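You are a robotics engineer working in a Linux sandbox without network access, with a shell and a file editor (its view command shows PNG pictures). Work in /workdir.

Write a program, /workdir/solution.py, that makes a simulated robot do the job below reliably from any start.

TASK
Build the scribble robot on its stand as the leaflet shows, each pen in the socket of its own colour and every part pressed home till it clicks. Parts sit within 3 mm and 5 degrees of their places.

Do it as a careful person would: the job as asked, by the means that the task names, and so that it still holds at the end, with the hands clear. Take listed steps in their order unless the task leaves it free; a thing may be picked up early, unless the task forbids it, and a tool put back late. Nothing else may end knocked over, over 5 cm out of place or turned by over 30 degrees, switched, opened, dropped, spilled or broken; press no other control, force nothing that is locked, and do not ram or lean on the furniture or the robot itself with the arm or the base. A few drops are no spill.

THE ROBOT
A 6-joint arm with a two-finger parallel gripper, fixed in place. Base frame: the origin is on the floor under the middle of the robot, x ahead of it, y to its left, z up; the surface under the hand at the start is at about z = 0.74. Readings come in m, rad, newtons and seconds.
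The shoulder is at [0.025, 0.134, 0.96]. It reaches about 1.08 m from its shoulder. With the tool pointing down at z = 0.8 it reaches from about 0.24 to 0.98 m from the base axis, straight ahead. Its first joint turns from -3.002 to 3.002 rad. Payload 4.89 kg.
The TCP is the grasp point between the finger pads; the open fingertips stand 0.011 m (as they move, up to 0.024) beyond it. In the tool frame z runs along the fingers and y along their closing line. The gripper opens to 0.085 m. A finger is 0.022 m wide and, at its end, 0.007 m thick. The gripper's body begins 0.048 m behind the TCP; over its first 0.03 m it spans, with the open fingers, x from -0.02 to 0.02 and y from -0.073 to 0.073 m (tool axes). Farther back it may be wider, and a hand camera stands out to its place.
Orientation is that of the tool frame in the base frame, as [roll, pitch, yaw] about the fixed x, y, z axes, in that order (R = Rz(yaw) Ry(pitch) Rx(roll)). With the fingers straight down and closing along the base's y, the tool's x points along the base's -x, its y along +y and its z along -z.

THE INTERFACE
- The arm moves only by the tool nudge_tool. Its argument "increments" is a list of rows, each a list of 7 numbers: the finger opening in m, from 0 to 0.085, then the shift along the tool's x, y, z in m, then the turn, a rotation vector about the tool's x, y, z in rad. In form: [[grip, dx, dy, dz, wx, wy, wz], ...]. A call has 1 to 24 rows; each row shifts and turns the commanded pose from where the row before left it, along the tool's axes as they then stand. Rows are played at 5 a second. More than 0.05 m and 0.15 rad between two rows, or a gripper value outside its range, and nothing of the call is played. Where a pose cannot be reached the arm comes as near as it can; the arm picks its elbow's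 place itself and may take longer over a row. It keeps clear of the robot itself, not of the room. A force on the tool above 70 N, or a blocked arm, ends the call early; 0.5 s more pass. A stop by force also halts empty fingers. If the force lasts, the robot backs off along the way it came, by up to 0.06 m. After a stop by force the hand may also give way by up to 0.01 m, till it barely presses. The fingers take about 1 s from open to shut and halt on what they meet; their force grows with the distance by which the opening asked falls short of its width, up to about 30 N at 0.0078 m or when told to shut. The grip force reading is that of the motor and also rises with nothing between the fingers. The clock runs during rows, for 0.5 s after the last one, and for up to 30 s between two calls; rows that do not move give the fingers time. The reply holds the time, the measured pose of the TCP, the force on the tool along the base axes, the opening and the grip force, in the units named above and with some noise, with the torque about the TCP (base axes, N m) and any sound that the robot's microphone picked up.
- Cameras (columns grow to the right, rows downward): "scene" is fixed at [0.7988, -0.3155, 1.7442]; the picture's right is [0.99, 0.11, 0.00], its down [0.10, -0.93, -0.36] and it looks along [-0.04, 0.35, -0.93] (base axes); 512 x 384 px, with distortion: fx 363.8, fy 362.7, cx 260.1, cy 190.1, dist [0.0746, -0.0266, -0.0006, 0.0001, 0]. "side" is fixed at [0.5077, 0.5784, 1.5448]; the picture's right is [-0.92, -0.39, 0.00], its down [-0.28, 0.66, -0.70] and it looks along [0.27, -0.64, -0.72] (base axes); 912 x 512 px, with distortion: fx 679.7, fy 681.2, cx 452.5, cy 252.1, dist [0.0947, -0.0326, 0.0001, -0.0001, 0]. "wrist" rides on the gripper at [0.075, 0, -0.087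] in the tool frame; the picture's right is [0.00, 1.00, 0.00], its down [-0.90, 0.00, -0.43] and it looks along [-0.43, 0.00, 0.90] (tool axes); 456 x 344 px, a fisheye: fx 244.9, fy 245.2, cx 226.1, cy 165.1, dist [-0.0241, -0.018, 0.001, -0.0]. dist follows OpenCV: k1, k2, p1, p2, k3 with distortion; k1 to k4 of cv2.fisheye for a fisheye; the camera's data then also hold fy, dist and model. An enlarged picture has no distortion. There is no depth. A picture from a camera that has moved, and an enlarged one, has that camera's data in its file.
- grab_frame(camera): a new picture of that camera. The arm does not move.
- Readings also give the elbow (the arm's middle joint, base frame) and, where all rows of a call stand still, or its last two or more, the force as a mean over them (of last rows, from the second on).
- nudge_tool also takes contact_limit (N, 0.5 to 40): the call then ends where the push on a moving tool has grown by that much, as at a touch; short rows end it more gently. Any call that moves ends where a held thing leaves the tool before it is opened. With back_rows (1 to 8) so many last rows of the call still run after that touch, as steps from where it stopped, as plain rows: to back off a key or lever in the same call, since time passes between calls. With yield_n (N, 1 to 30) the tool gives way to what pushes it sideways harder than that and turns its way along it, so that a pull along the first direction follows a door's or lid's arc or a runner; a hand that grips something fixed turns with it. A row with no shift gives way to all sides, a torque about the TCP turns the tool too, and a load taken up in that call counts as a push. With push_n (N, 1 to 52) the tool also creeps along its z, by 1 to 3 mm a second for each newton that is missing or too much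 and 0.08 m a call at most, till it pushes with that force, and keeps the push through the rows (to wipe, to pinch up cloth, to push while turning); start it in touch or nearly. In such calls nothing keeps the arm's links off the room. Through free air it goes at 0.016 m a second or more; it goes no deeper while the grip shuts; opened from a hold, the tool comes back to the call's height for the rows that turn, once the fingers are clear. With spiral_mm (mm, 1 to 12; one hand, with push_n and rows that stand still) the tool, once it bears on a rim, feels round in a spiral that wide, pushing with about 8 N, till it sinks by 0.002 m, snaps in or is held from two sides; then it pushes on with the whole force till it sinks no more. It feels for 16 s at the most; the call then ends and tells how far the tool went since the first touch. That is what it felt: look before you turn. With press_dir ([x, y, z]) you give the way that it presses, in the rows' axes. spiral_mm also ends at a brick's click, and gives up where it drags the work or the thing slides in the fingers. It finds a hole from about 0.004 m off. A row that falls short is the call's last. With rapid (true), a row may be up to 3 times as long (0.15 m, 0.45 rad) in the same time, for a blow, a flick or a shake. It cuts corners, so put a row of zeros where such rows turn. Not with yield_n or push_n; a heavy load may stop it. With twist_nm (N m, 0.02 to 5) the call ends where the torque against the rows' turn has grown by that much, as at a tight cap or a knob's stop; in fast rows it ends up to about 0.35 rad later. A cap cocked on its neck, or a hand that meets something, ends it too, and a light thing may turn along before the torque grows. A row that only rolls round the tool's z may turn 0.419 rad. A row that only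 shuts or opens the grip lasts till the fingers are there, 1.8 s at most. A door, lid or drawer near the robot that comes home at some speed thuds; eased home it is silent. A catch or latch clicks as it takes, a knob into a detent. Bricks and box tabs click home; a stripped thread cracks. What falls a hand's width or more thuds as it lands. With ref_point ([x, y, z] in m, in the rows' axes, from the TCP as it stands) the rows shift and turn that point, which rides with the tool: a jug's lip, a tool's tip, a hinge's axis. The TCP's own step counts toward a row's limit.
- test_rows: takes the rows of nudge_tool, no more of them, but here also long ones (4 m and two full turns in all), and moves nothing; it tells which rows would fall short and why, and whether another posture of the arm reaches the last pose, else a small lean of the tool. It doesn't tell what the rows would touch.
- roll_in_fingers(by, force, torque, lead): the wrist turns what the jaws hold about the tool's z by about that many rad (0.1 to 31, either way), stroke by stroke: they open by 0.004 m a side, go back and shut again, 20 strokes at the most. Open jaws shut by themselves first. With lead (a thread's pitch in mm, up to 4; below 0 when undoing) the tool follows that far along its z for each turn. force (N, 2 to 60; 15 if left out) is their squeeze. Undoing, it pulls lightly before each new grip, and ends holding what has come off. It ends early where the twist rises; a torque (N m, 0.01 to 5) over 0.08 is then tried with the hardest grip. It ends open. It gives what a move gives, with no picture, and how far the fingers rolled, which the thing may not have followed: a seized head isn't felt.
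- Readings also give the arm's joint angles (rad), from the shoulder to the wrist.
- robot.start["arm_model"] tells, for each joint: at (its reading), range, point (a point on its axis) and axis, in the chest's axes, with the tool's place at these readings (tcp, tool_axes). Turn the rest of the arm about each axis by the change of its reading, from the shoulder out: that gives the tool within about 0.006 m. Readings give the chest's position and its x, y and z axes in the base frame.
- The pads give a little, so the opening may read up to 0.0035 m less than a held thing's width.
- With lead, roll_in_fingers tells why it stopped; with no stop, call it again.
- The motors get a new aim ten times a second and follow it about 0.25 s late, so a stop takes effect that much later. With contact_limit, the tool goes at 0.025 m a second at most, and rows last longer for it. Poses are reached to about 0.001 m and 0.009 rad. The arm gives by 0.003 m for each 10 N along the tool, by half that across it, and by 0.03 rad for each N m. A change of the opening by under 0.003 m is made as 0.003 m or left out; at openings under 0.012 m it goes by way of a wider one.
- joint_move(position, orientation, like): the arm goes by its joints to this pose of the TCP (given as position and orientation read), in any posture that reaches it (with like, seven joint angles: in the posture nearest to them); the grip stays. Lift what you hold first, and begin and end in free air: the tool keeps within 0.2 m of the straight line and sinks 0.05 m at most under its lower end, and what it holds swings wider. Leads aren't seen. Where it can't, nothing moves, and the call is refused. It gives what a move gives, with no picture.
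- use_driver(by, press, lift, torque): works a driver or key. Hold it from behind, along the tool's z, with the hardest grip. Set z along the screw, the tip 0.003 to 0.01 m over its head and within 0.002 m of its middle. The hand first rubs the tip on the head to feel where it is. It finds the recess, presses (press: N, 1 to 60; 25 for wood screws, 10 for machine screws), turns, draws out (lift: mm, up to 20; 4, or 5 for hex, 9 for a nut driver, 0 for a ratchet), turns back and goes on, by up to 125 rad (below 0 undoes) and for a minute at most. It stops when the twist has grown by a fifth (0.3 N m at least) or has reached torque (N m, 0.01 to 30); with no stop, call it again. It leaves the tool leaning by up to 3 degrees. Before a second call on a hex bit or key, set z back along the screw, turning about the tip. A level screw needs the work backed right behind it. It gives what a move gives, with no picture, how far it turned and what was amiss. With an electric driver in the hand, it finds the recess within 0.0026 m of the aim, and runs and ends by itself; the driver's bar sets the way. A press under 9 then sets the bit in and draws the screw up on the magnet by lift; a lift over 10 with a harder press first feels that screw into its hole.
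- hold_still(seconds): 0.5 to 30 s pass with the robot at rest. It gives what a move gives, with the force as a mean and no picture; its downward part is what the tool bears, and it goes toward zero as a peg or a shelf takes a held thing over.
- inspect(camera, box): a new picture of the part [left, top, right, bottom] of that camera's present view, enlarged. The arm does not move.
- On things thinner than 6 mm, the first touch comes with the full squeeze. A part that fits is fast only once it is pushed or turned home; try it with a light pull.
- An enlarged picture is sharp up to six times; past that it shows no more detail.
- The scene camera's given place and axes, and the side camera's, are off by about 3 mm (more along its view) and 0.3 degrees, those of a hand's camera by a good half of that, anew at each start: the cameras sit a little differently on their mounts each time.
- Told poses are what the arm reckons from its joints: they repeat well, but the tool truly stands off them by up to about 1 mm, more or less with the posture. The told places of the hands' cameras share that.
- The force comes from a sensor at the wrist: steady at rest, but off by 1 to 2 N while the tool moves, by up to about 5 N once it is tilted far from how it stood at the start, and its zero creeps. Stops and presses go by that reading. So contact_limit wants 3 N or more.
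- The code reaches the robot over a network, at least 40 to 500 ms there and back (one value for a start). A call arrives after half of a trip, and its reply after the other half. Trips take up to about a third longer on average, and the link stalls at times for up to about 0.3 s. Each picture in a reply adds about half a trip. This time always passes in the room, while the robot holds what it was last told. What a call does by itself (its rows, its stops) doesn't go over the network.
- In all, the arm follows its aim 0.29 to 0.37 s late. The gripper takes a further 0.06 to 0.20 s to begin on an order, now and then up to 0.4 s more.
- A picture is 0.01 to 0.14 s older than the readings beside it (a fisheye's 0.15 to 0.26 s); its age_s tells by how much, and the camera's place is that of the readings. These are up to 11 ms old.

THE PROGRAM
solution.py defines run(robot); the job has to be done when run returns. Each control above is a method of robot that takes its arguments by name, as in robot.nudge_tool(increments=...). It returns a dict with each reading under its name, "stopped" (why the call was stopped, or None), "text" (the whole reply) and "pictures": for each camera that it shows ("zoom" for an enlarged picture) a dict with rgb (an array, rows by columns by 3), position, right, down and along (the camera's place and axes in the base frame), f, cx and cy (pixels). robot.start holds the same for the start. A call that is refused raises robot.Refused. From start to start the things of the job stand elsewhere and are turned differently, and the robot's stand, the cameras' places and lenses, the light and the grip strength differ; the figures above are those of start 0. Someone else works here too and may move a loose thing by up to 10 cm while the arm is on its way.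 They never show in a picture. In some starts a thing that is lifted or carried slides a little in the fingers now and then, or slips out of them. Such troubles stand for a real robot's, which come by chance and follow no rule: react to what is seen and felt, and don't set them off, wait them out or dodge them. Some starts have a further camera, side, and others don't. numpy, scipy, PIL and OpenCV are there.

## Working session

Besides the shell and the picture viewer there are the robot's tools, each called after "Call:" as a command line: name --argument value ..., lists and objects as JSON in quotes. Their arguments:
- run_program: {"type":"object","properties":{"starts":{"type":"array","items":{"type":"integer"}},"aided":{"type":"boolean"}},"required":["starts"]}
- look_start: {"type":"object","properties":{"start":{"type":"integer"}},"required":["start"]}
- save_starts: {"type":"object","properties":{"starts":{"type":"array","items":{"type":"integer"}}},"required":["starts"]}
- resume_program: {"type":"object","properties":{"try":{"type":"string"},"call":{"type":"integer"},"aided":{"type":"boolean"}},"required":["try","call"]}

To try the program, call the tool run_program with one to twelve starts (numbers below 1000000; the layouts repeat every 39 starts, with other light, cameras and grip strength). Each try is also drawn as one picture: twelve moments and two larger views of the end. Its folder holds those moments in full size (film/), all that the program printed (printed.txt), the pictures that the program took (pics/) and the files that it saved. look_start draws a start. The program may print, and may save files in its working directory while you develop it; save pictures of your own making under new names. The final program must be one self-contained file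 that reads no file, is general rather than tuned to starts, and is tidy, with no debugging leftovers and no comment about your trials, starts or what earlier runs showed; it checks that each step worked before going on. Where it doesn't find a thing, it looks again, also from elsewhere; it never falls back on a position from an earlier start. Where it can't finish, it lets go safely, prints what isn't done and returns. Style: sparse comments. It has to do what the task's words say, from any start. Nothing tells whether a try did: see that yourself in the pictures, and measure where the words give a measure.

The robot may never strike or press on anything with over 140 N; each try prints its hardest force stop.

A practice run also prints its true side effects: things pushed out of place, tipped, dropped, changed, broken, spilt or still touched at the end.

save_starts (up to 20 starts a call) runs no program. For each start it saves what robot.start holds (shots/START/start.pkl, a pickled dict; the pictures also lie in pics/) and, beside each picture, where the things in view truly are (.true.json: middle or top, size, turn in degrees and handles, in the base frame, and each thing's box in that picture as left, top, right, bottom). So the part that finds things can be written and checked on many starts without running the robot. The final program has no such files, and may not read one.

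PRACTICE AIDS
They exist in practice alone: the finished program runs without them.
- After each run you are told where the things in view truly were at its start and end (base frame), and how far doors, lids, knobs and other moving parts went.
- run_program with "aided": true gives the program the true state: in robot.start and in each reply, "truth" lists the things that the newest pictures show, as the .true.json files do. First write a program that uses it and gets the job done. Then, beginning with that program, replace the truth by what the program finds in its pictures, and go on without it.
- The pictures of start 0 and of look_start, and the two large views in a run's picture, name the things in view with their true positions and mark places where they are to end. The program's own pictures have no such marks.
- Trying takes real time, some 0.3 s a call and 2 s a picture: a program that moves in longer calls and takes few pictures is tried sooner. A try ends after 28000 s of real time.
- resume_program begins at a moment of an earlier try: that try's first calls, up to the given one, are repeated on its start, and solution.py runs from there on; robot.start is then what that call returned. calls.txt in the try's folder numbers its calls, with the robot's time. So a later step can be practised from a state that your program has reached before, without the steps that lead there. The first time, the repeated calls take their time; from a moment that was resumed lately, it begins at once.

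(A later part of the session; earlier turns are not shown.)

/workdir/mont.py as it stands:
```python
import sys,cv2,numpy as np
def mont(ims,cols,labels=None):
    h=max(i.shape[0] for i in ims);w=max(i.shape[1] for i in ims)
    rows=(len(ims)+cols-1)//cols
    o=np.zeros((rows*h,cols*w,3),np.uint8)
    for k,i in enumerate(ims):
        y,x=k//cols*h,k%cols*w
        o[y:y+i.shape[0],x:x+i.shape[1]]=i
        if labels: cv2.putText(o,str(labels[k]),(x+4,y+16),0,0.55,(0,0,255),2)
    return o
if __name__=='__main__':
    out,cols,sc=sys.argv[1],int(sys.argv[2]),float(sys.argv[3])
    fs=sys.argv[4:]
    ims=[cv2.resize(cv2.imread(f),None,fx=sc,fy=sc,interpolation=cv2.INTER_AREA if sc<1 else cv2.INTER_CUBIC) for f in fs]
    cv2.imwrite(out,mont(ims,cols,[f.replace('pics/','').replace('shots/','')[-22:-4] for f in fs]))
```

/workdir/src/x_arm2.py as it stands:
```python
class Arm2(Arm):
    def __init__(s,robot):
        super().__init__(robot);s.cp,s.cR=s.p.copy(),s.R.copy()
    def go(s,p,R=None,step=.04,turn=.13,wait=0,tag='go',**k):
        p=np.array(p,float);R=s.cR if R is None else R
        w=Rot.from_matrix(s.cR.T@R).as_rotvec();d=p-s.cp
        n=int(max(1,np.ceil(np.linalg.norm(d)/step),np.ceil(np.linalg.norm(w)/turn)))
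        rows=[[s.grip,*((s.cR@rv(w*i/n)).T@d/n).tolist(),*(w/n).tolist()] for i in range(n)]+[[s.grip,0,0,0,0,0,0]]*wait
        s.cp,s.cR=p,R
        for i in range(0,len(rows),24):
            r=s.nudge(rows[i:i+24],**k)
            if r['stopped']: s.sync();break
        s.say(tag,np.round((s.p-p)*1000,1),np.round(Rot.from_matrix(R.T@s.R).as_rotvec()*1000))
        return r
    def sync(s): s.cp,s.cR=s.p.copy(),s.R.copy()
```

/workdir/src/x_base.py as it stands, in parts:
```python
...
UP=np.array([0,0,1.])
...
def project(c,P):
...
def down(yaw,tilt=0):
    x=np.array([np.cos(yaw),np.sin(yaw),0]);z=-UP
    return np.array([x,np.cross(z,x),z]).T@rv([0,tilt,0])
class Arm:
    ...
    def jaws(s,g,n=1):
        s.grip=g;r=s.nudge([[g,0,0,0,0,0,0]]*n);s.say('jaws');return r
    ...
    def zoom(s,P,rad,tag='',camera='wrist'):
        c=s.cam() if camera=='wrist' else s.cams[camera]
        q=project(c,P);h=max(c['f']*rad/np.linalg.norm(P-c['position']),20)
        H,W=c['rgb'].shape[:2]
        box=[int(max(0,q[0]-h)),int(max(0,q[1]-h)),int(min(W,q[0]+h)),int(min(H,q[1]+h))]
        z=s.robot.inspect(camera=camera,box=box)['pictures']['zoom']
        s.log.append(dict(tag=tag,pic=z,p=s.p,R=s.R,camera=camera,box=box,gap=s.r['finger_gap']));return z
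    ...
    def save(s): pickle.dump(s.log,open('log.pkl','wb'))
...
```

Call:
run_program --starts '[0,2,3,4,5,6]' --aided true

```text
start 0: the program ran to its end; ended at 144 s after 97 calls; force stops 0; side effects: none; picture: runs/010_start0/film.png
truly, at the start (base frame, m): red felt pen middle [0.665, 0.198, 0.819], turned -45.0 degrees; blue felt pen middle [0.58, 0.113, 0.819], turned -45.0 degrees; green felt pen middle [0.708, 0.24, 0.819], turned -45.0 degrees; purple felt pen middle [0.623, 0.155, 0.819], turned -45.0 degrees; shaker motor middle [0.87, -0.17, 0.782], turned -45.0 degrees; off-centre weight middle [0.926, -0.226, 0.781], turned -45.0 degrees; teal block battery middle [0.937, -0.11, 0.789], turned -45.0 degrees; plug-in switch middle [0.993, -0.159, 0.78], turned -45.0 degrees; plug-in lamp middle [0.654, 0.074, 0.783], turned -45.0 degrees; plug-in lamp middle [0.704, 0.124, 0.783], turned -45.0 degrees
truly, at the end (base frame, m): red felt pen middle [0.662, 0.197, 0.819], turned -45.0 degrees; blue felt pen middle [0.578, 0.112, 0.819], turned -45.0 degrees; green felt pen middle [0.705, 0.239, 0.819], turned -44.0 degrees; purple felt pen middle [0.621, 0.155, 0.819], turned -45.0 degrees; shaker motor middle [0.819, 0.007, 0.841], turned -44.0 degrees; off-centre weight middle [0.833, -0.012, 0.83], turned 20.0 degrees; teal block battery middle [0.856, 0.042, 0.862], turned -44.0 degrees; plug-in switch middle [0.783, -0.03, 0.839], turned -45.0 degrees; plug-in lamp middle [0.858, -0.031, 0.842], turned -44.0 degrees; plug-in lamp middle [0.781, 0.045, 0.843], turned -31.0 degrees; round deck middle [0.819, 0.007, 0.829], turned -44.0 degrees; scribble robot board middle [0.811, 0.0, 0.782], turned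 -45.0 degrees; scribble robot leaflet middle [1.027, 0.245, 0.873], turned -46.0 degrees
===== shaker motor
   touch 11.4 [0, 0, 852] -45.0 0 [-0.2, -0.1, 1.1] []
   press 5.2 [0, 0, 852] -45.0 1 [-7.2, -0.8, 26.0] []
===== off-centre weight
   touch -2.4 [9, 0, 866] -46.0 0 [0.5, 0.8, 1.6] []
   press -4.3 [9, 0, 864] -46.0 0 [-3.2, 2.0, 27.4] ['heard: snap']
===== plug-in switch
   touch -1.8 [2, -53, 850] -44.0 1 [-0.2, 0.3, 0.4] []
   press -13.0 [2, -52, 838] -44.0 0 [-6.5, 3.5, 28.7] ['heard: snap']
===== plug-in lamp
  SLID plug-in lamp lift [-0.6 -0.6 10.4] -43.0 1 0.0141 None [] [-164, -70, 792]
   touch 5.9 [55, 0, 849] -43.0 1 [0.2, 0.4, -0.2] []
   press -1.2 [54, 0, 842] -43.0 0 [-7.8, 2.6, 29.5] ['heard: snap']
===== plug-in lamp
  SLID plug-in lamp lift [-0.6 -0.2 10.7] -43.0 0 0.0141 None [] [-166, -2, 792]
   touch 7.3 [-53, -1, 850] -43.0 1 [-0.1, 0.2, 0.4] []
   press -0.8 [-53, -2, 846] -38.0 6 [-4.3, -1.1, 20.0] []
===== teal block battery
   touch 4.4 [0, 51, 863] -45.0 0 [-1.1, -2.0, 1.4] []
   press 3.9 [0, 51, 863] -45.0 0 [-8.7, -2.4, 27.2] []
===== purple felt pen
MOVED [-244, -35, 819] [-246, -38, 819] {'name': 'purple felt pen', 'centre': [0.62, 0.154, 0.819], 'size': [0.016, 0.016, 0.108], 'yaw': -45.0, 'tilt': 0, 'foot_top_z': [0.765, 0.873]}
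===== green felt pen
MOVED [-244, 85, 819] [-246, 82, 819] {'name': 'green felt pen', 'centre': [0.704, 0.239, 0.819], 'size': [0.016, 0.016, 0.108], 'yaw': -45.0, 'tilt': 0, 'foot_top_z': [0.765, 0.873]}
===== blue felt pen
MOVED [-245, -95, 819] [-246, -99, 819] {'name': 'blue felt pen', 'centre': [0.577, 0.111, 0.819], 'size': [0.016, 0.016, 0.108], 'yaw': -45.0, 'tilt': 0, 'foot_top_z': [0.765, 0.873]}
===== red felt pen
MOVED [-245, 25, 819] [-246, 22, 819] {'name': 'red felt pen', 'centre': [0.662, 0.197, 0.819], 'size': [0.016, 0.016, 0.108], 'yaw': -45.0, 'tilt': 0, 'foot_top_z': [0.765, 0.873]}

start 2: the program ran to its end; ended at 173 s after 106 calls; force stops 0; side effects: none; picture: runs/010_start2/film.png
truly, at the start (base frame, m): red felt pen middle [0.63, 0.163, 0.819], turned -45.0 degrees; blue felt pen middle [0.545, 0.078, 0.819], turned -45.0 degrees; green felt pen middle [0.672, 0.205, 0.819], turned -45.0 degrees; purple felt pen middle [0.587, 0.12, 0.819], turned -45.0 degrees; shaker motor middle [0.834, -0.205, 0.782], turned -45.0 degrees; off-centre weight middle [0.89, -0.261, 0.781], turned -45.0 degrees; teal block battery middle [0.902, -0.145, 0.789], turned -45.0 degrees; plug-in switch middle [0.958, -0.194, 0.78], turned -45.0 degrees; plug-in lamp middle [0.619, 0.039, 0.783], turned -45.0 degrees; plug-in lamp middle [0.668, 0.088, 0.783], turned -45.0 degrees
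truly, at the end (base frame, m): red felt pen middle [0.628, 0.162, 0.819], turned -45.0 degrees; blue felt pen middle [0.544, 0.077, 0.819], turned -45.0 degrees; green felt pen middle [0.844, -0.028, 0.821], turned -45.0 degrees; purple felt pen middle [0.586, 0.12, 0.819], turned -45.0 degrees; shaker motor middle [0.785, -0.029, 0.841], turned -45.0 degrees; off-centre weight middle [0.827, -0.047, 0.83], turned 179.0 degrees; teal block battery middle [0.82, 0.007, 0.848], turned -44.0 degrees; plug-in switch middle [0.748, -0.066, 0.84], turned -45.0 degrees; plug-in lamp middle [0.823, -0.067, 0.843], turned -39.0 degrees; plug-in lamp middle [0.746, 0.009, 0.842], turned -44.0 degrees; round deck middle [0.785, -0.029, 0.829], turned -45.0 degrees; scribble robot board middle [0.777, -0.036, 0.782], turned -45.0 degrees; scribble robot leaflet middle [1.036, 0.142, 0.873], turned -59.0 degrees
===== shaker motor
   touch 10.8 [0, 0, 852] -45.0 1 [-0.2, -0.3, 0.7] []
   press -2.1 [0, 0, 841] -45.0 0 [-7.9, 1.4, 29.2] ['heard: snap']
===== off-centre weight
   touch -3.5 [9, 1, 865] -45.0 0 [0.3, 0.1, 1.1] []
   press -4.5 [9, 1, 864] -45.0 0 [-5.9, 0.9, 27.0] []
===== plug-in switch
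   touch -2.6 [2, -53, 849] -45.0 0 [0.3, -0.3, 1.4] []
   press -3.5 [2, -53, 848] -45.0 0 [-6.4, 0.3, 28.0] []
===== plug-in lamp
  SLID plug-in lamp lift [ 0.8 -0.1 10.7] -42.0 3 0.014 None [] [-164, -69, 791]
   touch 1.2 [55, 0, 844] -42.0 1 [0.3, 0.3, 0.7] []
   press 0.8 [55, 0, 844] -41.0 1 [-6.7, 1.0, 27.4] []
===== plug-in lamp
  SLID plug-in lamp lift [-0.2 -0.   9.7] -45.0 0 0.014 None [] [-165, -1, 793]
   touch 5.9 [-54, 0, 849] -45.0 1 [0.2, -0.3, 0.4] []
   press -1.3 [-54, 0, 842] -45.0 0 [-5.8, 0.8, 27.9] ['heard: snap']
===== teal block battery
  SLID teal block battery lift [ 0.  -0.2 12.3] -45.0 2 0.0176 None [] [165, -1, 797]
  OTHER MOVED shaker motor [1, -1, 841] [0, -1, 844] -46.0 2 t 129.0 touch 9.8
  OTHER MOVED off-centre weight [44, 16, 830] [44, 16, 834] 178.0 92 t 129.0 touch 9.8
  OTHER MOVED plug-in lamp [54, -1, 843] [54, -2, 846] -40.0 2 t 129.0 touch 9.8
  OTHER MOVED plug-in lamp [-54, 0, 842] [-53, -1, 845] -45.0 2 t 129.0 touch 9.8
   touch 9.8 [1, 49, 860] -45.0 2 [-1.4, -1.1, -1.8] []
  OTHER MOVED shaker motor [0, -1, 844] [1, -1, 841] -46.0 0 t 131.8 press -2.9
  OTHER MOVED off-centre weight [44, 16, 834] [44, 16, 830] 178.0 90 t 131.8 press -2.9
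  OTHER MOVED plug-in lamp [54, -2, 846] [54, -1, 843] -40.0 0 t 131.8 press -2.9
  OTHER MOVED plug-in lamp [-53, -1, 845] [-54, 0, 842] -45.0 0 t 131.8 press -2.9
   press -2.9 [1, 50, 848] -45.0 1 [-6.7, -0.8, 26.2] ['heard: snap']
===== purple felt pen
MOVED [-245, -35, 819] [-245, -37, 819] {'name': 'purple felt pen', 'centre': [0.585, 0.119, 0.819], 'size': [0.016, 0.016, 0.108], 'yaw': -45.0, 'tilt': 0, 'foot_top_z': [0.765, 0.873]}
===== green felt pen
   touch -11.6 [42, 42, 822] -46.0 1 [0.2, -0.3, 0.8] []
   press -11.9 [42, 42, 822] -46.0 0 [-6.1, 1.2, 28.3] []
===== blue felt pen
MOVED [-245, -95, 819] [-245, -97, 819] {'name': 'blue felt pen', 'centre': [0.543, 0.077, 0.819], 'size': [0.016, 0.016, 0.108], 'yaw': -45.0, 'tilt': 0, 'foot_top_z': [0.765, 0.873]}
===== red felt pen
MOVED [-245, 26, 819] [-245, 23, 819] {'name': 'red felt pen', 'centre': [0.628, 0.162, 0.819], 'size': [0.016, 0.016, 0.108], 'yaw': -45.0, 'tilt': 0, 'foot_top_z': [0.765, 0.873]}

start 3: the program ran to its end; ended at 227 s after 133 calls; force stops 0; side effects: none; picture: runs/010_start3/film.png
truly, at the start (base frame, m): red felt pen middle [0.63, 0.163, 0.819], turned -45.0 degrees; blue felt pen middle [0.545, 0.078, 0.819], turned -45.0 degrees; green felt pen middle [0.672, 0.205, 0.819], turned -45.0 degrees; purple felt pen middle [0.587, 0.12, 0.819], turned -45.0 degrees; shaker motor middle [0.834, -0.205, 0.782], turned -45.0 degrees; off-centre weight middle [0.89, -0.261, 0.781], turned -45.0 degrees; teal block battery middle [0.902, -0.145, 0.789], turned -45.0 degrees; plug-in switch middle [0.958, -0.194, 0.78], turned -45.0 degrees; plug-in lamp middle [0.619, 0.039, 0.783], turned -45.0 degrees; plug-in lamp middle [0.668, 0.088,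 0.783], turned -45.0 degrees; round deck middle [0.785, -0.028, 0.829], turned -45.0 degrees; scribble robot board middle [0.778, -0.035, 0.782], turned -45.0 degrees
truly, at the end (base frame, m): red felt pen middle [0.725, -0.028, 0.821], turned -45.0 degrees; blue felt pen middle [0.785, -0.088, 0.821], turned -45.0 degrees; green felt pen middle [0.844, -0.028, 0.821], turned -45.0 degrees; purple felt pen middle [0.785, 0.031, 0.821], turned -44.0 degrees; shaker motor middle [0.785, -0.028, 0.841], turned -45.0 degrees; off-centre weight middle [0.807, -0.073, 0.83], turned 95.0 degrees; teal block battery middle [0.82, 0.007, 0.855], turned -45.0 degrees; plug-in switch middle [0.748, -0.065, 0.84], turned -45.0 degrees; plug-in lamp middle [0.823, -0.066, 0.843], turned -34.0 degrees; plug-in lamp middle [0.747, 0.01, 0.843], turned -43.0 degrees; round deck middle [0.785, -0.028, 0.829], turned -45.0 degrees; scribble robot board middle [0.777, -0.035, 0.782], turned -45.0 degrees; scribble robot leaflet middle [0.984, 0.217, 0.873], turned -44.0 degrees
===== shaker motor
   touch 10.6 [1, -1, 852] -45.0 1 [0.0, -0.8, -0.9] []
   press -1.3 [1, -1, 841] -45.0 0 [-6.1, 0.7, 26.6] ['heard: snap']
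===== off-centre weight
  OTHER MOVED scribble robot board [1, 0, 829] [0, -10, 782] -45.0 0 t 30.9 down
  OTHER MOVED round deck [0, -10, 782] [1, 0, 829] -45.0 0 t 30.9 down
  OTHER MOVED round deck [0, -10, 782] [1, 0, 829] -45.0 0 t 34.2 lift
  OTHER MOVED scribble robot board [1, 0, 829] [0, -10, 782] -45.0 0 t 34.2 lift
   touch -0.5 [11, -1, 867] -46.0 0 [-0.1, -0.5, 0.0] []
   press -3.5 [13, 0, 864] -45.0 0 [-3.5, 1.6, 27.4] []
===== plug-in switch
   touch -2.0 [1, -54, 849] -45.0 0 [-0.1, -0.6, 1.2] []
   press -2.6 [1, -54, 848] -45.0 0 [-6.9, 0.1, 27.6] []
===== plug-in lamp
  OTHER MOVED scribble robot board [1, -1, 829] [0, -10, 782] -45.0 0 t 72.0 down
  OTHER MOVED round deck [0, -10, 782] [1, -1, 829] -45.0 0 t 72.0 down
  OTHER MOVED round deck [0, -10, 782] [0, -1, 829] -45.0 0 t 75.3 lift
  OTHER MOVED scribble robot board [1, -1, 829] [0, -11, 782] -45.0 0 t 75.3 lift
  SLID plug-in lamp lift [ 1.4  0.3 10.1] -44.0 1 0.0139 None [] [-164, -71, 791]
   touch 2.5 [55, -1, 845] -34.0 1 [-0.2, -0.3, 0.4] []
   press 1.8 [55, -1, 845] -34.0 1 [-4.2, 1.1, 27.6] []
===== plug-in lamp
  OTHER MOVED scribble robot board [0, -1, 829] [0, -11, 782] -45.0 0 t 92.6 down
  OTHER MOVED round deck [0, -11, 782] [0, -1, 829] -45.0 0 t 92.6 down
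  OTHER MOVED round deck [0, -11, 782] [1, -1, 829] -45.0 0 t 96.1 lift
  OTHER MOVED scribble robot board [0, -1, 829] [-1, -10, 782] -45.0 0 t 96.1 lift
  SLID plug-in lamp lift [-0.2 -0.4 10.3] -44.0 1 0.0139 None [] [-166, 0, 792]
   touch 7.1 [-55, 0, 849] -44.0 1 [0.0, -0.7, -1.1] []
   press -0.7 [-55, -1, 842] -43.0 0 [-7.0, 0.1, 27.1] ['heard: snap']
===== teal block battery
   touch 2.4 [0, 50, 863] -45.0 0 [0.3, -0.5, -0.3] []
   press -5.4 [0, 50, 855] -45.0 0 [-6.8, 1.2, 27.8] []
===== purple felt pen
   touch -10.8 [-42, 40, 822] -45.0 1 [-0.2, -0.6, 0.1] []
   press -11.2 [-41, 41, 822] -45.0 1 [-6.5, 0.4, 27.9] []
===== green felt pen
   touch -10.8 [42, 42, 821] -45.0 0 [0.2, 0.0, 1.4] []
   press -11.2 [42, 42, 821] -45.0 0 [-3.6, 1.8, 28.2] []
===== blue felt pen
   touch -10.8 [42, -42, 821] -45.0 0 [0.0, -0.7, 0.6] []
   press -11.1 [43, -42, 821] -45.0 1 [-6.2, 1.2, 28.0] []
===== red felt pen
   touch -10.9 [-43, -42, 823] -45.0 0 [0.1, -0.7, 0.8] []
   press -11.2 [-43, -42, 822] -45.0 0 [-6.1, 0.6, 28.0] []

start 4: the program ran to its end; ended at 111 s after 79 calls; force stops 0; side effects: none; picture: runs/010_start4/film.png
truly, at the start (base frame, m): red felt pen middle [0.524, 0.198, 0.819], turned -45.0 degrees; blue felt pen middle [0.439, 0.113, 0.819], turned -45.0 degrees; green felt pen middle [0.566, 0.24, 0.819], turned -45.0 degrees; purple felt pen middle [0.481, 0.155, 0.819], turned -45.0 degrees; shaker motor middle [0.728, -0.17, 0.782], turned -45.0 degrees; off-centre weight middle [0.784, -0.226, 0.781], turned -45.0 degrees; teal block battery middle [0.795, -0.11, 0.789], turned -45.0 degrees; plug-in switch middle [0.852, -0.159, 0.78], turned -45.0 degrees; plug-in lamp middle [0.513, 0.074, 0.783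], turned -45.0 degrees; plug-in lamp middle [0.562, 0.124, 0.783], turned -45.0 degrees
truly, at the end (base frame, m): red felt pen middle [0.701, 0.03, 0.819], turned -35.0 degrees; blue felt pen middle [0.614, -0.053, 0.819], turned -35.0 degrees; green felt pen middle [0.744, 0.07, 0.819], turned -35.0 degrees; purple felt pen middle [0.658, -0.011, 0.819], turned -39.0 degrees; shaker motor middle [0.852, -0.167, 0.844], turned -43.0 degrees; off-centre weight middle [0.96, -0.241, 0.771], turned -46.0 degrees; teal block battery middle [0.967, -0.284, 0.789], turned -46.0 degrees; plug-in switch middle [0.816, -0.204, 0.844], turned -44.0 degrees; plug-in lamp middle [0.891, -0.204, 0.846], turned -42.0 degrees; plug-in lamp middle [0.735, -0.041, 0.787], turned -8.0 degrees; round deck middle [0.852, -0.167, 0.832], turned -44.0 degrees; scribble robot leaflet middle [0.912, 0.209, 0.873], turned -43.0 degrees; scribble robot board middle [0.846, -0.172, 0.782], turned -46.0 degrees
 {'name': 'plug-in lamp', 'centre': [0.559, 0.13, 0.787], 'size': [0.014, 0.014, 0.032], 'yaw': -7.0, 'tilt': 27, 'foot_top_z': [0.768, 0.806]}
===== teal block battery
  OTHER MOVED red felt pen [-245, 26, 819] [-9, 32, 819] -35.0 3 t 97.2 over
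  OTHER MOVED blue felt pen [-247, -93, 819] [-12, -88, 819] -35.0 3 t 97.2 over
  OTHER MOVED green felt pen [-245, 86, 819] [-7, 92, 819] -35.0 1 t 97.2 over
  OTHER MOVED purple felt pen [-247, -32, 819] [-11, -27, 819] -39.0 3 t 97.2 over
  OTHER MOVED shaker motor [0, 0, 841] [248, -1, 867] -44.0 21 t 97.2 over
  OTHER MOVED off-centre weight [33, 18, 830] [351, 24, 778] -39.0 79 t 97.2 over
  OTHER MOVED plug-in switch [-1, -51, 839] [248, -52, 864] -45.0 21 t 97.2 over
  OTHER MOVED plug-in lamp [54, 0, 843] [300, 0, 849] -42.0 22 t 97.2 over
  OTHER MOVED plug-in lamp [-172, 2, 787] [65, 6, 787] -8.0 27 t 97.2 over
  OTHER MOVED red felt pen [-9, 32, 819] [-1, 32, 819] -35.0 3 t 98.3 near
  OTHER MOVED blue felt pen [-12, -88, 819] [-4, -88, 819] -35.0 3 t 98.3 near
  OTHER MOVED green felt pen [-7, 92, 819] [1, 92, 819] -35.0 2 t 98.3 near
  OTHER MOVED purple felt pen [-11, -27, 819] [-1, -27, 819] -39.0 3 t 98.3 near
  OTHER MOVED shaker motor [248, -1, 867] [245, 1, 844] -44.0 3 t 98.3 near
  OTHER MOVED off-centre weight [351, 24, 778] [374, 23, 771] -47.0 90 t 98.3 near
  OTHER MOVED plug-in switch [248, -52, 864] [245, -51, 844] -44.0 3 t 98.3 near
  OTHER MOVED plug-in lamp [65, 6, 787] [74, 6, 787] -8.0 27 t 98.3 near
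MOVED [165, -1, 789] [409, -2, 789] {'name': 'teal block battery', 'centre': [0.967, -0.284, 0.789], 'size': [0.026, 0.017, 0.048], 'yaw': -46.0, 'tilt': 0, 'foot_top_z': [0.765, 0.813]}
===== purple felt pen
MOVED [-245, -35, 819] [-1, -27, 819] {'name': 'purple felt pen', 'centre': [0.659, -0.011, 0.819], 'size': [0.016, 0.016, 0.108], 'yaw': -39.0, 'tilt': 3, 'foot_top_z': [0.765, 0.873]}
===== green felt pen
MOVED [-245, 85, 819] [1, 92, 819] {'name': 'green felt pen', 'centre': [0.745, 0.071, 0.819], 'size': [0.016, 0.016, 0.108], 'yaw': -35.0, 'tilt': 2, 'foot_top_z': [0.765, 0.873]}
===== blue felt pen
MOVED [-245, -95, 819] [-4, -88, 819] {'name': 'blue felt pen', 'centre': [0.614, -0.053, 0.819], 'size': [0.016, 0.016, 0.108], 'yaw': -35.0, 'tilt': 3, 'foot_top_z': [0.765, 0.873]}
===== red felt pen
MOVED [-245, 26, 819] [-1, 32, 819] {'name': 'red felt pen', 'centre': [0.701, 0.03, 0.819], 'size': [0.016, 0.016, 0.108], 'yaw': -35.0, 'tilt': 3, 'foot_top_z': [0.765, 0.873]}

start 5: the program ran to its end; ended at 213 s after 115 calls; force stops 0; side effects: none; picture: runs/010_start5/film.png
truly, at the start (base frame, m): red felt pen middle [0.594, 0.127, 0.819], turned -45.0 degrees; blue felt pen middle [0.51, 0.042, 0.819], turned -45.0 degrees; green felt pen middle [0.637, 0.17, 0.819], turned -45.0 degrees; purple felt pen middle [0.552, 0.085, 0.819], turned -45.0 degrees; shaker motor middle [0.799, -0.24, 0.782], turned -45.0 degrees; off-centre weight middle [0.855, -0.296, 0.781], turned -45.0 degrees; teal block battery middle [0.866, -0.18, 0.789], turned -45.0 degrees; plug-in switch middle [0.923, -0.23, 0.78], turned -45.0 degrees; plug-in lamp middle [0.583, 0.004, 0.783], turned -45.0 degrees; plug-in lamp middle [0.633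, 0.053, 0.783], turned -45.0 degrees
truly, at the end (base frame, m): red felt pen middle [0.69, -0.064, 0.821], turned -45.0 degrees; blue felt pen middle [0.509, 0.042, 0.819], turned -44.0 degrees; green felt pen middle [0.636, 0.17, 0.819], turned -49.0 degrees; purple felt pen middle [0.75, -0.005, 0.821], turned -45.0 degrees; shaker motor middle [0.75, -0.064, 0.841], turned -45.0 degrees; off-centre weight middle [0.799, -0.087, 0.83], turned 156.0 degrees; teal block battery middle [0.785, -0.028, 0.856], turned -45.0 degrees; plug-in switch middle [0.713, -0.101, 0.839], turned -45.0 degrees; plug-in lamp middle [0.788, -0.102, 0.843], turned -44.0 degrees; plug-in lamp middle [0.711, -0.026, 0.842], turned -44.0 degrees; round deck middle [0.75, -0.064, 0.829], turned -45.0 degrees; scribble robot board middle [0.742, -0.071, 0.782], turned -45.0 degrees; scribble robot leaflet middle [1.011, 0.09, 0.873], turned -40.0 degrees
===== shaker motor
   touch 10.0 [1, 0, 852] -45.0 0 [-0.2, 0.1, -0.4] []
   press -2.2 [1, 0, 841] -45.0 0 [-7.4, 1.9, 27.5] ['heard: snap']
===== off-centre weight
   touch -0.4 [11, 1, 868] -45.0 1 [-0.3, -0.8, 1.0] []
   press -4.5 [11, 1, 864] -45.0 1 [-5.5, 2.2, 27.3] []
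===== plug-in switch
   touch -6.1 [0, -53, 846] -45.0 0 [-0.1, -0.3, -0.3] []
   press -13.6 [1, -52, 839] -45.0 0 [-6.0, 2.1, 26.6] ['heard: snap']
===== plug-in lamp
  SLID plug-in lamp lift [-0.1 -1.1 10.2] -44.0 0 0.014 None [] [-164, -70, 792]
   touch 5.5 [55, -1, 849] -44.0 0 [0.5, -0.6, 1.0] []
   press 1.2 [54, 0, 844] -44.0 1 [-7.9, -1.1, 27.8] []
===== plug-in lamp
  SLID plug-in lamp lift [-0.1 -0.5 10.7] -44.0 1 0.014 None [] [-165, 0, 792]
   touch -0.2 [-53, 0, 843] -44.0 1 [0.0, -0.1, 0.9] []
   press -1.2 [-53, 0, 842] -44.0 1 [-7.2, 1.5, 28.5] ['heard: snap']
===== teal block battery
   touch -2.6 [0, 50, 859] -45.0 0 [-0.6, 0.2, -1.4] []
   press -6.5 [0, 50, 855] -45.0 0 [-6.6, 1.3, 27.8] []
===== purple felt pen
   touch -11.4 [-42, 41, 821] -46.0 0 [0.0, 0.4, 0.7] []
   press -12.2 [-42, 41, 820] -46.0 0 [-6.6, 1.6, 27.3] ['heard: snap']
===== green felt pen
MOVED [-245, 85, 819] [-245, 83, 819] {'name': 'green felt pen', 'centre': [0.635, 0.169, 0.819], 'size': [0.016, 0.016, 0.108], 'yaw': -45.0, 'tilt': 2, 'foot_top_z': [0.765, 0.873]}
===== blue felt pen
MOVED [-244, -95, 819] [-245, -96, 819] {'name': 'blue felt pen', 'centre': [0.508, 0.042, 0.819], 'size': [0.016, 0.016, 0.108], 'yaw': -45.0, 'tilt': 2, 'foot_top_z': [0.765, 0.873]}
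===== red felt pen
   touch -11.8 [-42, -43, 822] -45.0 1 [-0.1, 0.1, 0.9] []
   press -12.2 [-42, -43, 821] -45.0 1 [-6.9, 2.1, 27.0] []

start 6: the program ran to its end; ended at 128 s after 79 calls; force stops 0; side effects: none; picture: runs/010_start6/film.png
truly, at the start (base frame, m): red felt pen middle [0.665, 0.198, 0.819], turned -45.0 degrees; blue felt pen middle [0.58, 0.113, 0.819], turned -45.0 degrees; green felt pen middle [0.708, 0.24, 0.819], turned -45.0 degrees; purple felt pen middle [0.623, 0.155, 0.819], turned -45.0 degrees; shaker motor middle [0.87, -0.17, 0.782], turned -45.0 degrees; off-centre weight middle [0.926, -0.226, 0.781], turned -45.0 degrees; teal block battery middle [0.937, -0.11, 0.789], turned -45.0 degrees; plug-in switch middle [0.993, -0.159, 0.78], turned -45.0 degrees; plug-in lamp middle [0.654, 0.074, 0.783], turned -45.0 degrees; plug-in lamp middle [0.704, 0.124, 0.783], turned -45.0 degrees
truly, at the end (base frame, m): red felt pen middle [0.837, 0.029, 0.819], turned -46.0 degrees; blue felt pen middle [0.75, -0.055, 0.819], turned -45.0 degrees; green felt pen middle [0.879, 0.071, 0.819], turned -55.0 degrees; purple felt pen middle [0.794, -0.012, 0.819], turned -44.0 degrees; shaker motor middle [0.99, -0.164, 0.841], turned -43.0 degrees; off-centre weight middle [1.137, -0.245, 0.771], turned -64.0 degrees; teal block battery middle [1.105, -0.281, 0.789], turned -46.0 degrees; plug-in switch middle [0.955, -0.202, 0.839], turned -43.0 degrees; plug-in lamp middle [1.03, -0.201, 0.843], turned -41.0 degrees; plug-in lamp middle [0.875, -0.045, 0.783], turned -44.0 degrees; round deck middle [0.99, -0.164, 0.829], turned -43.0 degrees; scribble robot board middle [0.983, -0.17, 0.782],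 turned -46.0 degrees; scribble robot leaflet middle [1.014, 0.258, 0.873], turned -51.0 degrees
 109.2 over
  OTHER MOVED plug-in lamp [53, 1, 843] [295, 3, 849] -42.0 23 t 109.2 over
  OTHER MOVED plug-in lamp [-167, -1, 783] [66, 7, 783] -46.0 0 t 109.2 over
  OTHER MOVED red felt pen [-12, 34, 819] [-3, 34, 819] -47.0 2 t 110.6 near
  OTHER MOVED blue felt pen [-15, -87, 819] [-5, -86, 819] -45.0 0 t 110.6 near
  OTHER MOVED green felt pen [-12, 94, 819] [-3, 94, 819] -46.0 2 t 110.6 near
  OTHER MOVED purple felt pen [-14, -26, 819] [-5, -26, 819] -46.0 2 t 110.6 near
  OTHER MOVED shaker motor [244, 3, 869] [242, 2, 841] -44.0 0 t 110.6 near
  OTHER MOVED off-centre weight [393, 47, 771] [403, 47, 771] -64.0 90 t 110.6 near
  OTHER MOVED plug-in switch [244, -50, 866] [243, -50, 839] -44.0 0 t 110.6 near
  OTHER MOVED plug-in lamp [295, 3, 849] [296, 3, 843] -43.0 0 t 110.6 near
  OTHER MOVED plug-in lamp [66, 7, 783] [76, 7, 783] -46.0 0 t 110.6 near
MOVED [165, 0, 789] [405, 0, 789] {'name': 'teal block battery', 'centre': [1.107, -0.28, 0.789], 'size': [0.026, 0.017, 0.048], 'yaw': -46.0, 'tilt': 0, 'foot_top_z': [0.765, 0.813]}
===== purple felt pen
MOVED [-244, -35, 819] [-4, -26, 819] {'name': 'purple felt pen', 'centre': [0.799, -0.009, 0.819], 'size': [0.016, 0.016, 0.108], 'yaw': -46.0, 'tilt': 2, 'foot_top_z': [0.765, 0.873]}
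===== green felt pen
MOVED [-244, 85, 819] [-3, 94, 819] {'name': 'green felt pen', 'centre': [0.885, 0.075, 0.819], 'size': [0.016, 0.016, 0.108], 'yaw': -46.0, 'tilt': 2, 'foot_top_z': [0.765, 0.873]}
===== blue felt pen
  OTHER MOVED red felt pen [-3, 34, 819] [-4, 26, 819] -46.0 2 t 121.5 over
  OTHER MOVED green felt pen [-3, 94, 819] [-4, 87, 819] -55.0 3 t 121.5 over
  OTHER MOVED purple felt pen [-5, -26, 819] [-5, -34, 819] -44.0 1 t 121.5 over
  OTHER MOVED shaker motor [242, 2, 841] [241, -1, 841] -43.0 0 t 121.5 over
  OTHER MOVED off-centre weight [403, 47, 771] [401, 45, 771] -64.0 90 t 121.5 over
  OTHER MOVED plug-in switch [244, -50, 839] [244, -53, 839] -43.0 0 t 121.5 over
  OTHER MOVED plug-in lamp [297, 4, 843] [295, 1, 843] -41.0 0 t 121.5 over
  OTHER MOVED plug-in lamp [76, 7, 783] [75, 2, 783] -44.0 0 t 121.5 over
MOVED [-245, -95, 819] [-6, -94, 819] {'name': 'blue felt pen', 'centre': [0.75, -0.055, 0.819], 'size': [0.016, 0.016, 0.108], 'yaw': -46.0, 'tilt': 2, 'foot_top_z': [0.765, 0.873]}
===== red felt pen
MOVED [-245, 25, 819] [-4, 27, 819] {'name': 'red felt pen', 'centre': [0.837, 0.029, 0.819], 'size': [0.016, 0.016, 0.108], 'yaw': -46.0, 'tilt': 3, 'foot_top_z': [0.765, 0.873]}
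```

```bash
cd /workdir && sed -n 1,14p runs/010_start4/printed.txt | cut -c1-250; grep -n -A6 "DROPPED" runs/010_start4/printed.txt runs/010_start6/printed.txt | cut -c1-220; sed -n 1,20p runs/010_start6/printed.txt | cut -c1-200; sed -n 38,56p runs/010_start0/calls.txt | cut -c1-260
```

```text
===== shaker motor
   touch 0.6 [-1, -1, 842] -45.0 0 [-0.6, -0.1, 0.9] []
   press -2.0 [-1, -1, 841] -45.0 0 [-6.5, 0.9, 27.3] ['heard: snap']
===== off-centre weight
   touch -3.2 [10, 0, 865] -45.0 7 [0.5, 0.0, 1.6] []
   press -4.1 [10, 0, 865] -45.0 7 [-3.1, 2.4, 29.2] []
===== plug-in switch
   touch -5.1 [0, -52, 847] -45.0 0 [-0.4, 0.0, 0.7] []
   press -13.3 [0, -52, 839] -45.0 0 [-7.7, 1.1, 29.3] ['heard: snap']
  OTHER MOVED off-centre weight [11, 1, 857] [30, 21, 830] -158.0 90 t 69.1 left
===== plug-in lamp
  OTHER MOVED red felt pen [-245, 25, 819] [-243, 23, 836] -45.0 3 t 78.8 lift
  OTHER MOVED blue felt pen [-245, -95, 819] [-242, -96, 836] -45.0 3 t 78.8 lift
  OTHER MOVED green felt pen [-245, 85, 819] [-242, 84, 836] -45.0 3 t 78.8 lift
===== shaker motor
   touch 10.3 [0, 0, 852] -45.0 0 [0.0, 0.0, -0.4] []
   press -1.2 [0, 0, 841] -45.0 0 [-6.2, 1.0, 27.3] ['heard: snap']
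===== off-centre weight
   touch 0.1 [11, 0, 868] -45.0 0 [-0.1, -0.4, 0.2] []
   press -3.7 [12, 0, 864] -45.0 1 [-4.1, 0.4, 27.3] []
===== plug-in switch
   touch -0.2 [0, -52, 851] -45.0 1 [-0.3, -0.4, -0.3] []
   press -12.3 [0, -52, 838] -45.0 1 [-6.0, 0.3, 28.0] ['heard: snap']
===== plug-in lamp
  SLID plug-in lamp lift [-0.1  0.  10. ] -44.0 0 0.014 None [] [-165, -70, 792]
   touch 6.6 [53, 0, 849] -43.0 0 [0.0, -0.2, 0.3] []
   press 0.3 [54, 0, 843] -43.0 2 [-7.9, 0.0, 27.1] []
===== plug-in lamp
MOVED [-165, 0, 783] [-167, -1, 783] {'name': 'plug-in lamp', 'centre': [0.702, 0.124, 0.783], 'size': [0.014, 0.014, 0.032], 'yaw': -45.0, 'tilt': 0, 'foot_top_z': [0.766, 0.799]}
===== teal block battery
  OTHER MOVED red felt pen [-246, 24, 819] [-12, 34, 819] -47.0 2 t 109.2 over
  OTHER MOVED blue felt pen [-246, -96, 819] [-15, -87, 819] -46.0 0 t 109.2 over
  OTHER MOVED green felt pen [-246, 83, 819] [-12, 94, 819] -46.0 2 t 109.2 over
  OTHER MOVED purple felt pen [-246, -37, 819] [-14, -26, 819] -46.0 1 t 109.2 over
38 61.7 s nudge_tool
39 64.4 s nudge_tool
40 66.8 s nudge_tool
41 67.8 s nudge_tool
42 68.9 s nudge_tool
43 70.6 s nudge_tool
44 71.7 s nudge_tool
45 73.8 s nudge_tool
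46 75.3 s nudge_tool
47 77.0 s nudge_tool
48 78.2 s nudge_tool
49 80.1 s nudge_tool
50 81.2 s nudge_tool
51 82.8 s nudge_tool
52 85.4 s nudge_tool
53 87.8 s nudge_tool
54 88.8 s nudge_tool
55 89.7 s nudge_tool
56 91.6 s nudge_tool
```

```bash
cd /workdir && sed -n 10,45p runs/010_start4/printed.txt | cut -c1-170
```

```text
  OTHER MOVED off-centre weight [11, 1, 857] [30, 21, 830] -158.0 90 t 69.1 left
===== plug-in lamp
  OTHER MOVED red felt pen [-245, 25, 819] [-243, 23, 836] -45.0 3 t 78.8 lift
  OTHER MOVED blue felt pen [-245, -95, 819] [-242, -96, 836] -45.0 3 t 78.8 lift
  OTHER MOVED green felt pen [-245, 85, 819] [-242, 84, 836] -45.0 3 t 78.8 lift
  OTHER MOVED purple felt pen [-245, -35, 819] [-242, -37, 836] -45.0 3 t 78.8 lift
  OTHER MOVED shaker motor [0, 0, 841] [4, -1, 851] -44.0 2 t 78.8 lift
  OTHER MOVED off-centre weight [30, 20, 830] [33, 20, 839] -157.0 92 t 78.8 lift
  OTHER MOVED teal block battery [165, -1, 789] [166, -1, 793] -45.0 2 t 78.8 lift
  OTHER MOVED plug-in switch [1, -51, 839] [4, -53, 848] -45.0 2 t 78.8 lift
  OTHER MOVED plug-in lamp [-165, 0, 783] [-164, -1, 797] -45.0 2 t 78.8 lift
  SLID plug-in lamp lift [0.7 0.2 4.1] -45.0 2 0.0164 None [] [-163, -71, 797]
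  OTHER MOVED red felt pen [-243, 23, 836] [-245, 26, 819] -34.0 3 t 80.1 up
  OTHER MOVED blue felt pen [-242, -96, 836] [-247, -93, 819] -34.0 3 t 80.1 up
  OTHER MOVED green felt pen [-242, 84, 836] [-245, 86, 819] -34.0 2 t 80.1 up
  OTHER MOVED purple felt pen [-242, -37, 836] [-247, -32, 819] -38.0 3 t 80.1 up
  OTHER MOVED shaker motor [4, -1, 851] [0, 0, 841] -44.0 0 t 80.1 up
  OTHER MOVED off-centre weight [33, 20, 839] [33, 18, 830] -156.0 90 t 80.1 up
  OTHER MOVED teal block battery [166, -1, 793] [164, 0, 789] -45.0 0 t 80.1 up
  OTHER MOVED plug-in switch [4, -53, 848] [0, -52, 839] -45.0 0 t 80.1 up
  OTHER MOVED plug-in lamp [-164, -1, 797] [-172, 2, 787] -6.0 27 t 80.1 up
  SLID plug-in lamp up [ 1.2 -0.5  5.9] -45.0 5 0.014 None [] [-163, -69, 873]
   touch 7.0 [55, 0, 850] -45.0 5 [-0.7, 1.3, 1.1] []
   press -1.0 [54, 0, 842] -44.0 3 [-8.7, 6.8, 27.3] ['heard: snap']
===== plug-in lamp
MOVED [-165, 0, 783] [-172, 2, 787] {'name': 'plug-in lamp', 'centre': [0.559, 0.13, 0.787], 'size': [0.014, 0.014, 0.032], 'yaw': -7.0, 'tilt': 27, 'foot_top_z': [0.768,
===== teal block battery
  OTHER MOVED red felt pen [-245, 26, 819] [-9, 32, 819] -35.0 3 t 97.2 over
  OTHER MOVED blue felt pen [-247, -93, 819] [-12, -88, 819] -35.0 3 t 97.2 over
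  OTHER MOVED green felt pen [-245, 86, 819] [-7, 92, 819] -35.0 1 t 97.2 over
  OTHER MOVED purple felt pen [-247, -32, 819] [-11, -27, 819] -39.0 3 t 97.2 over
  OTHER MOVED shaker motor [0, 0, 841] [248, -1, 867] -44.0 21 t 97.2 over
  OTHER MOVED off-centre weight [33, 18, 830] [351, 24, 778] -39.0 79 t 97.2 over
  OTHER MOVED plug-in switch [-1, -51, 839] [248, -52, 864] -45.0 21 t 97.2 over
  OTHER MOVED plug-in lamp [54, 0, 843] [300, 0, 849] -42.0 22 t 97.2 over
  OTHER MOVED plug-in lamp [-172, 2, 787] [65, 6, 787] -8.0 27 t 97.2 over
```

View /workdir/runs/010_start4/film.png

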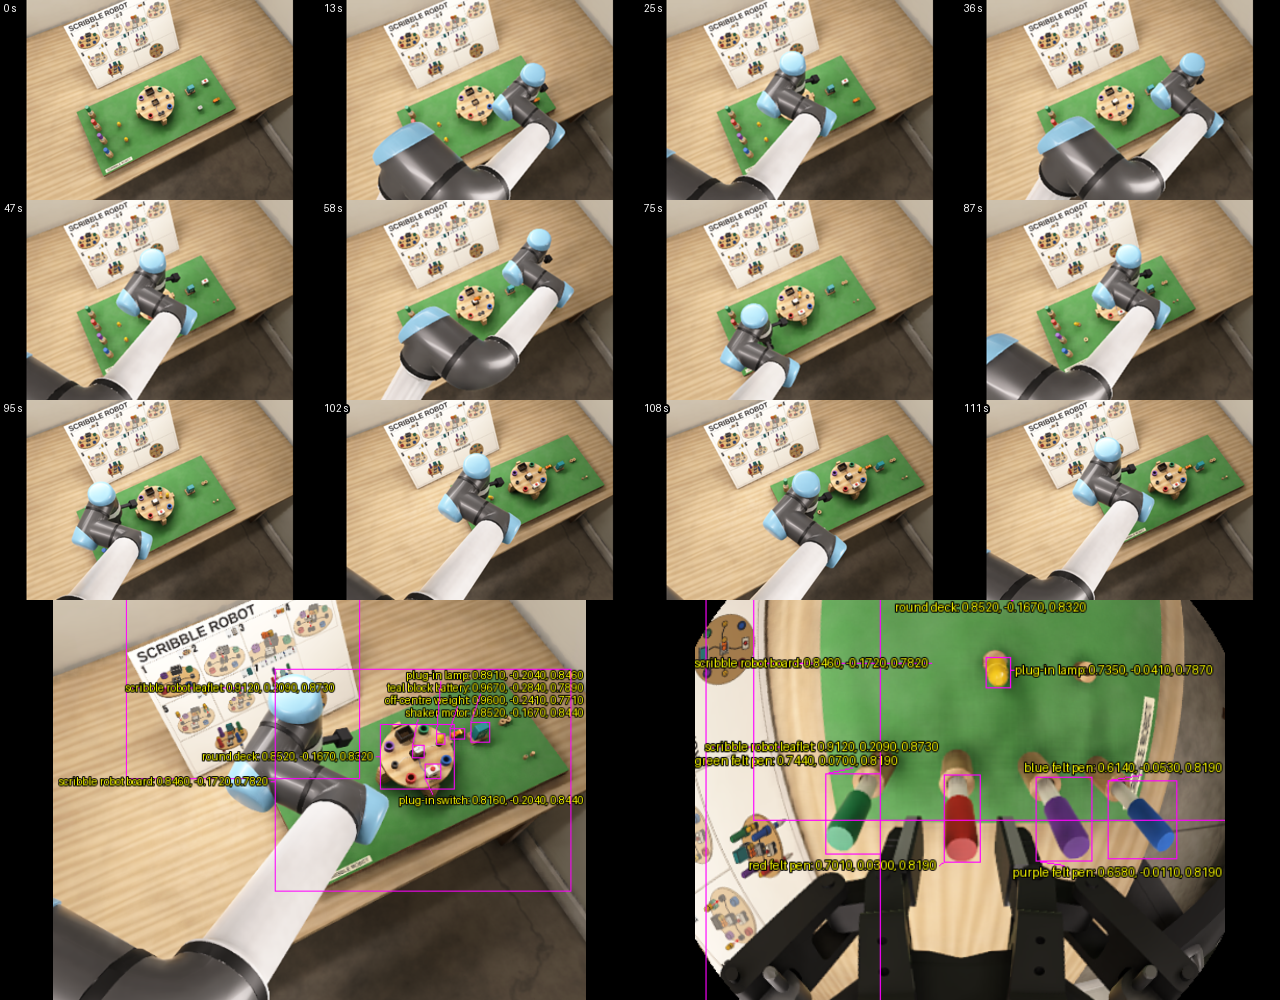

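```bash
cd /workdir && cat > src/e7.py <<'E'
def run(robot):
    a=Arm2(robot)
    T0=robot.start['truth']
    c=np.mean([x['centre'] for x in T0[:10]],0)
    uv0=np.array([(-245,25),(-245,-95),(-245,85),(-245,-35),(160,-90),(239.6,-90),(165,0),(240,5),(-165,-70),(-165,0)]).mean(0)
    o=c-(uv0[0]*U+uv0[1]*V)/1000;o[2]=0
    B=lambda u,v,z:o+(u*U+v*V+z*UP)/1000
    D=lambda p:np.round(np.array([(p-o)@U,(p-o)@V,p[2]])*1000,1).tolist()
    def say(*x):
        r=a.r;print(x[0],'t',r['time_s'],D(a.p),'cmd',D(a.cp),r['contact_force'],r['finger_gap'],r['finger_force'],r['stopped'],D(np.array(r['truth'][8]['centre'])),[l for l in r['text'].split('\n') if 'heard' in l])
    a.say=say
    a.go([*a.p[:2],1.03],down(np.pi*1.4));a.go(B(0,0,1000),down(YAW));R=down(YAW)
    a.grip=.034
    p=B(-165,-70,800);a.go(p+.1*UP);a.go(p+.03*UP);a.zoom(B(-165,-70,783),.03,'a');a.go(p,contact_limit=6);a.zoom(B(-165,-70,783),.03,'b')
    a.jaws(0,2);a.zoom(B(-165,-70,783),.03,'c');a.zoom(B(-165,-70,783),.06,'c','side')
    for k in range(4): a.go(a.cp+UP*.005)
    a.zoom(a.p-.017*UP,.03,'d')
    a.go(a.cp+UP*.05);a.zoom(a.p-.017*UP,.03,'e');a.zoom(B(-165,-70,770),.02,'f')
    a.save()
E
cat src/x_base.py src/x_arm2.py src/x_kin.py src/e7.py > solution.py
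```

```text
(no output)
```

Call:
run_program --starts '[0]' --aided true

```text
start 0: the program ran to its end; ended at 18 s after 19 calls; force stops 0; side effects: bot lamp is still touched; picture: runs/011_start0/film.png
truly, at the start (base frame, m): red felt pen middle [0.665, 0.198, 0.819], turned -45.0 degrees; blue felt pen middle [0.58, 0.113, 0.819], turned -45.0 degrees; green felt pen middle [0.708, 0.24, 0.819], turned -45.0 degrees; purple felt pen middle [0.623, 0.155, 0.819], turned -45.0 degrees; shaker motor middle [0.87, -0.17, 0.782], turned -45.0 degrees; off-centre weight middle [0.926, -0.226, 0.781], turned -45.0 degrees; teal block battery middle [0.937, -0.11, 0.789], turned -45.0 degrees; plug-in switch middle [0.993, -0.159, 0.78], turned -45.0 degrees; plug-in lamp middle [0.654, 0.074, 0.783], turned -45.0 degrees; plug-in lamp middle [0.704, 0.124, 0.783], turned -45.0 degrees
truly, at the end (base frame, m): red felt pen middle [0.665, 0.198, 0.819], turned -45.0 degrees; blue felt pen middle [0.58, 0.113, 0.819], turned -45.0 degrees; green felt pen middle [0.707, 0.24, 0.819], turned -45.0 degrees; purple felt pen middle [0.622, 0.156, 0.819], turned -45.0 degrees; shaker motor middle [0.87, -0.17, 0.782], turned -45.0 degrees; off-centre weight middle [0.926, -0.226, 0.781], turned -45.0 degrees; teal block battery middle [0.937, -0.11, 0.789], turned -45.0 degrees; plug-in switch middle [0.993, -0.159, 0.78], turned -45.0 degrees; plug-in lamp middle [0.654, 0.075, 0.853], turned -45.0 degrees; plug-in lamp middle [0.704, 0.124, 0.783], turned -45.0 degrees; round deck middle [0.82, 0.007, 0.829], turned -45.0 degrees; scribble robot board middle [0.813, 0.0, 0.782], turned -45.0 degrees; scribble robot leaflet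 middle [1.027, 0.245, 0.873], turned -46.0 degrees
go t 2.8 [-381.6, -21.4, 1030.3] cmd [-381.4, -21.5, 1030.0] [0.1, -0.3, 0.5] 0.0851 0.0 None [-165.2, -70.3, 783.0] []
go t 5.5 [0.1, -0.2, 1000.7] cmd [0.0, 0.0, 1000.0] [0.0, 0.6, 0.7] 0.0851 0.1 None [-165.2, -70.3, 783.0] []
go t 7.4 [-165.0, -70.6, 900.4] cmd [-165.0, -70.0, 900.0] [0.0, -0.1, 0.3] 0.0344 0.0 None [-165.2, -70.3, 783.0] []
go t 8.5 [-164.5, -70.1, 830.3] cmd [-165.0, -70.0, 830.0] [0.0, 0.3, 0.5] 0.0344 0.0 None [-165.2, -70.3, 783.0] []
go t 10.4 [-164.3, -70.3, 800.0] cmd [-165.0, -70.0, 800.0] [-0.3, 0.2, 0.4] 0.0344 0.0 None [-165.2, -70.3, 783.0] []
jaws t 12.2 [-164.3, -70.3, 800.1] cmd [-165.0, -70.0, 800.0] [-0.4, 0.2, 0.6] 0.0141 29.8 None [-165.2, -70.3, 783.0] []
go t 13.3 [-164.6, -70.0, 805.6] cmd [-165.0, -70.0, 805.0] [-0.4, 0.0, -0.1] 0.0141 30.2 None [-165.9, -69.6, 788.0] []
go t 14.2 [-164.5, -69.9, 810.7] cmd [-165.0, -70.0, 810.0] [-0.2, 0.2, -0.3] 0.0141 29.6 None [-165.9, -69.6, 793.0] []
go t 15.1 [-164.7, -69.9, 815.3] cmd [-165.0, -70.0, 815.0] [0.1, -0.1, -0.3] 0.0141 29.8 None [-165.9, -69.6, 798.0] []
go t 16.2 [-164.8, -70.1, 820.6] cmd [-165.0, -70.0, 820.0] [0.1, 0.0, -0.4] 0.0141 30.0 None [-165.9, -69.6, 803.0] []
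go t 17.4 [-164.5, -70.0, 870.3] cmd [-165.0, -70.0, 870.0] [0.1, 0.1, 0.2] 0.0141 29.9 None [-165.9, -69.6, 853.0] []
```

```bash
cd /workdir && cat > t_col.py <<'E'
exec(open('src/x_base.py').read())
import json,glob
from mont import mont
def truth(n):
    t=json.load(open(f'shots/{n}/pics/000_scene.true.json'));t=t['things'] if isinstance(t,dict) else t
    return t
def deck_of(n):
    for cam in('scene','side','wrist'):
        t=json.load(open(f'shots/{n}/pics/000_{cam}.true.json'));t=t['things'] if isinstance(t,dict) else t
        for x in t:
            k='centre' if 'centre' in x else 'middle'
            if x['name']=='shaker motor': o=np.array(x[k])-.16*U+.09*V;o[2]=.824;return o
            if x['name']=='teal block battery': o=np.array(x[k])-.165*U;o[2]=.824;return o
if __name__=='__main__':
    ims=[]
    for n in range(0,39,2):
        s=pickle.load(open(f'shots/{n}/start.pkl','rb'));o=deck_of(n)
        g=np.arange(-120,120,1.5)/1000;P=o+g[None,:,None]*U-g[:,None,None]*V
        for cam in ('scene','wrist'):
            c=s['pictures'][cam];q=project(c,P).astype('f4')
            ims.append(cv2.remap(c['rgb'],q[...,0],q[...,1],cv2.INTER_LINEAR)[...,::-1])
    cv2.imwrite('v/a.png',mont(ims,10))
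E
python3 t_col.py
```

```text
(no output)
```

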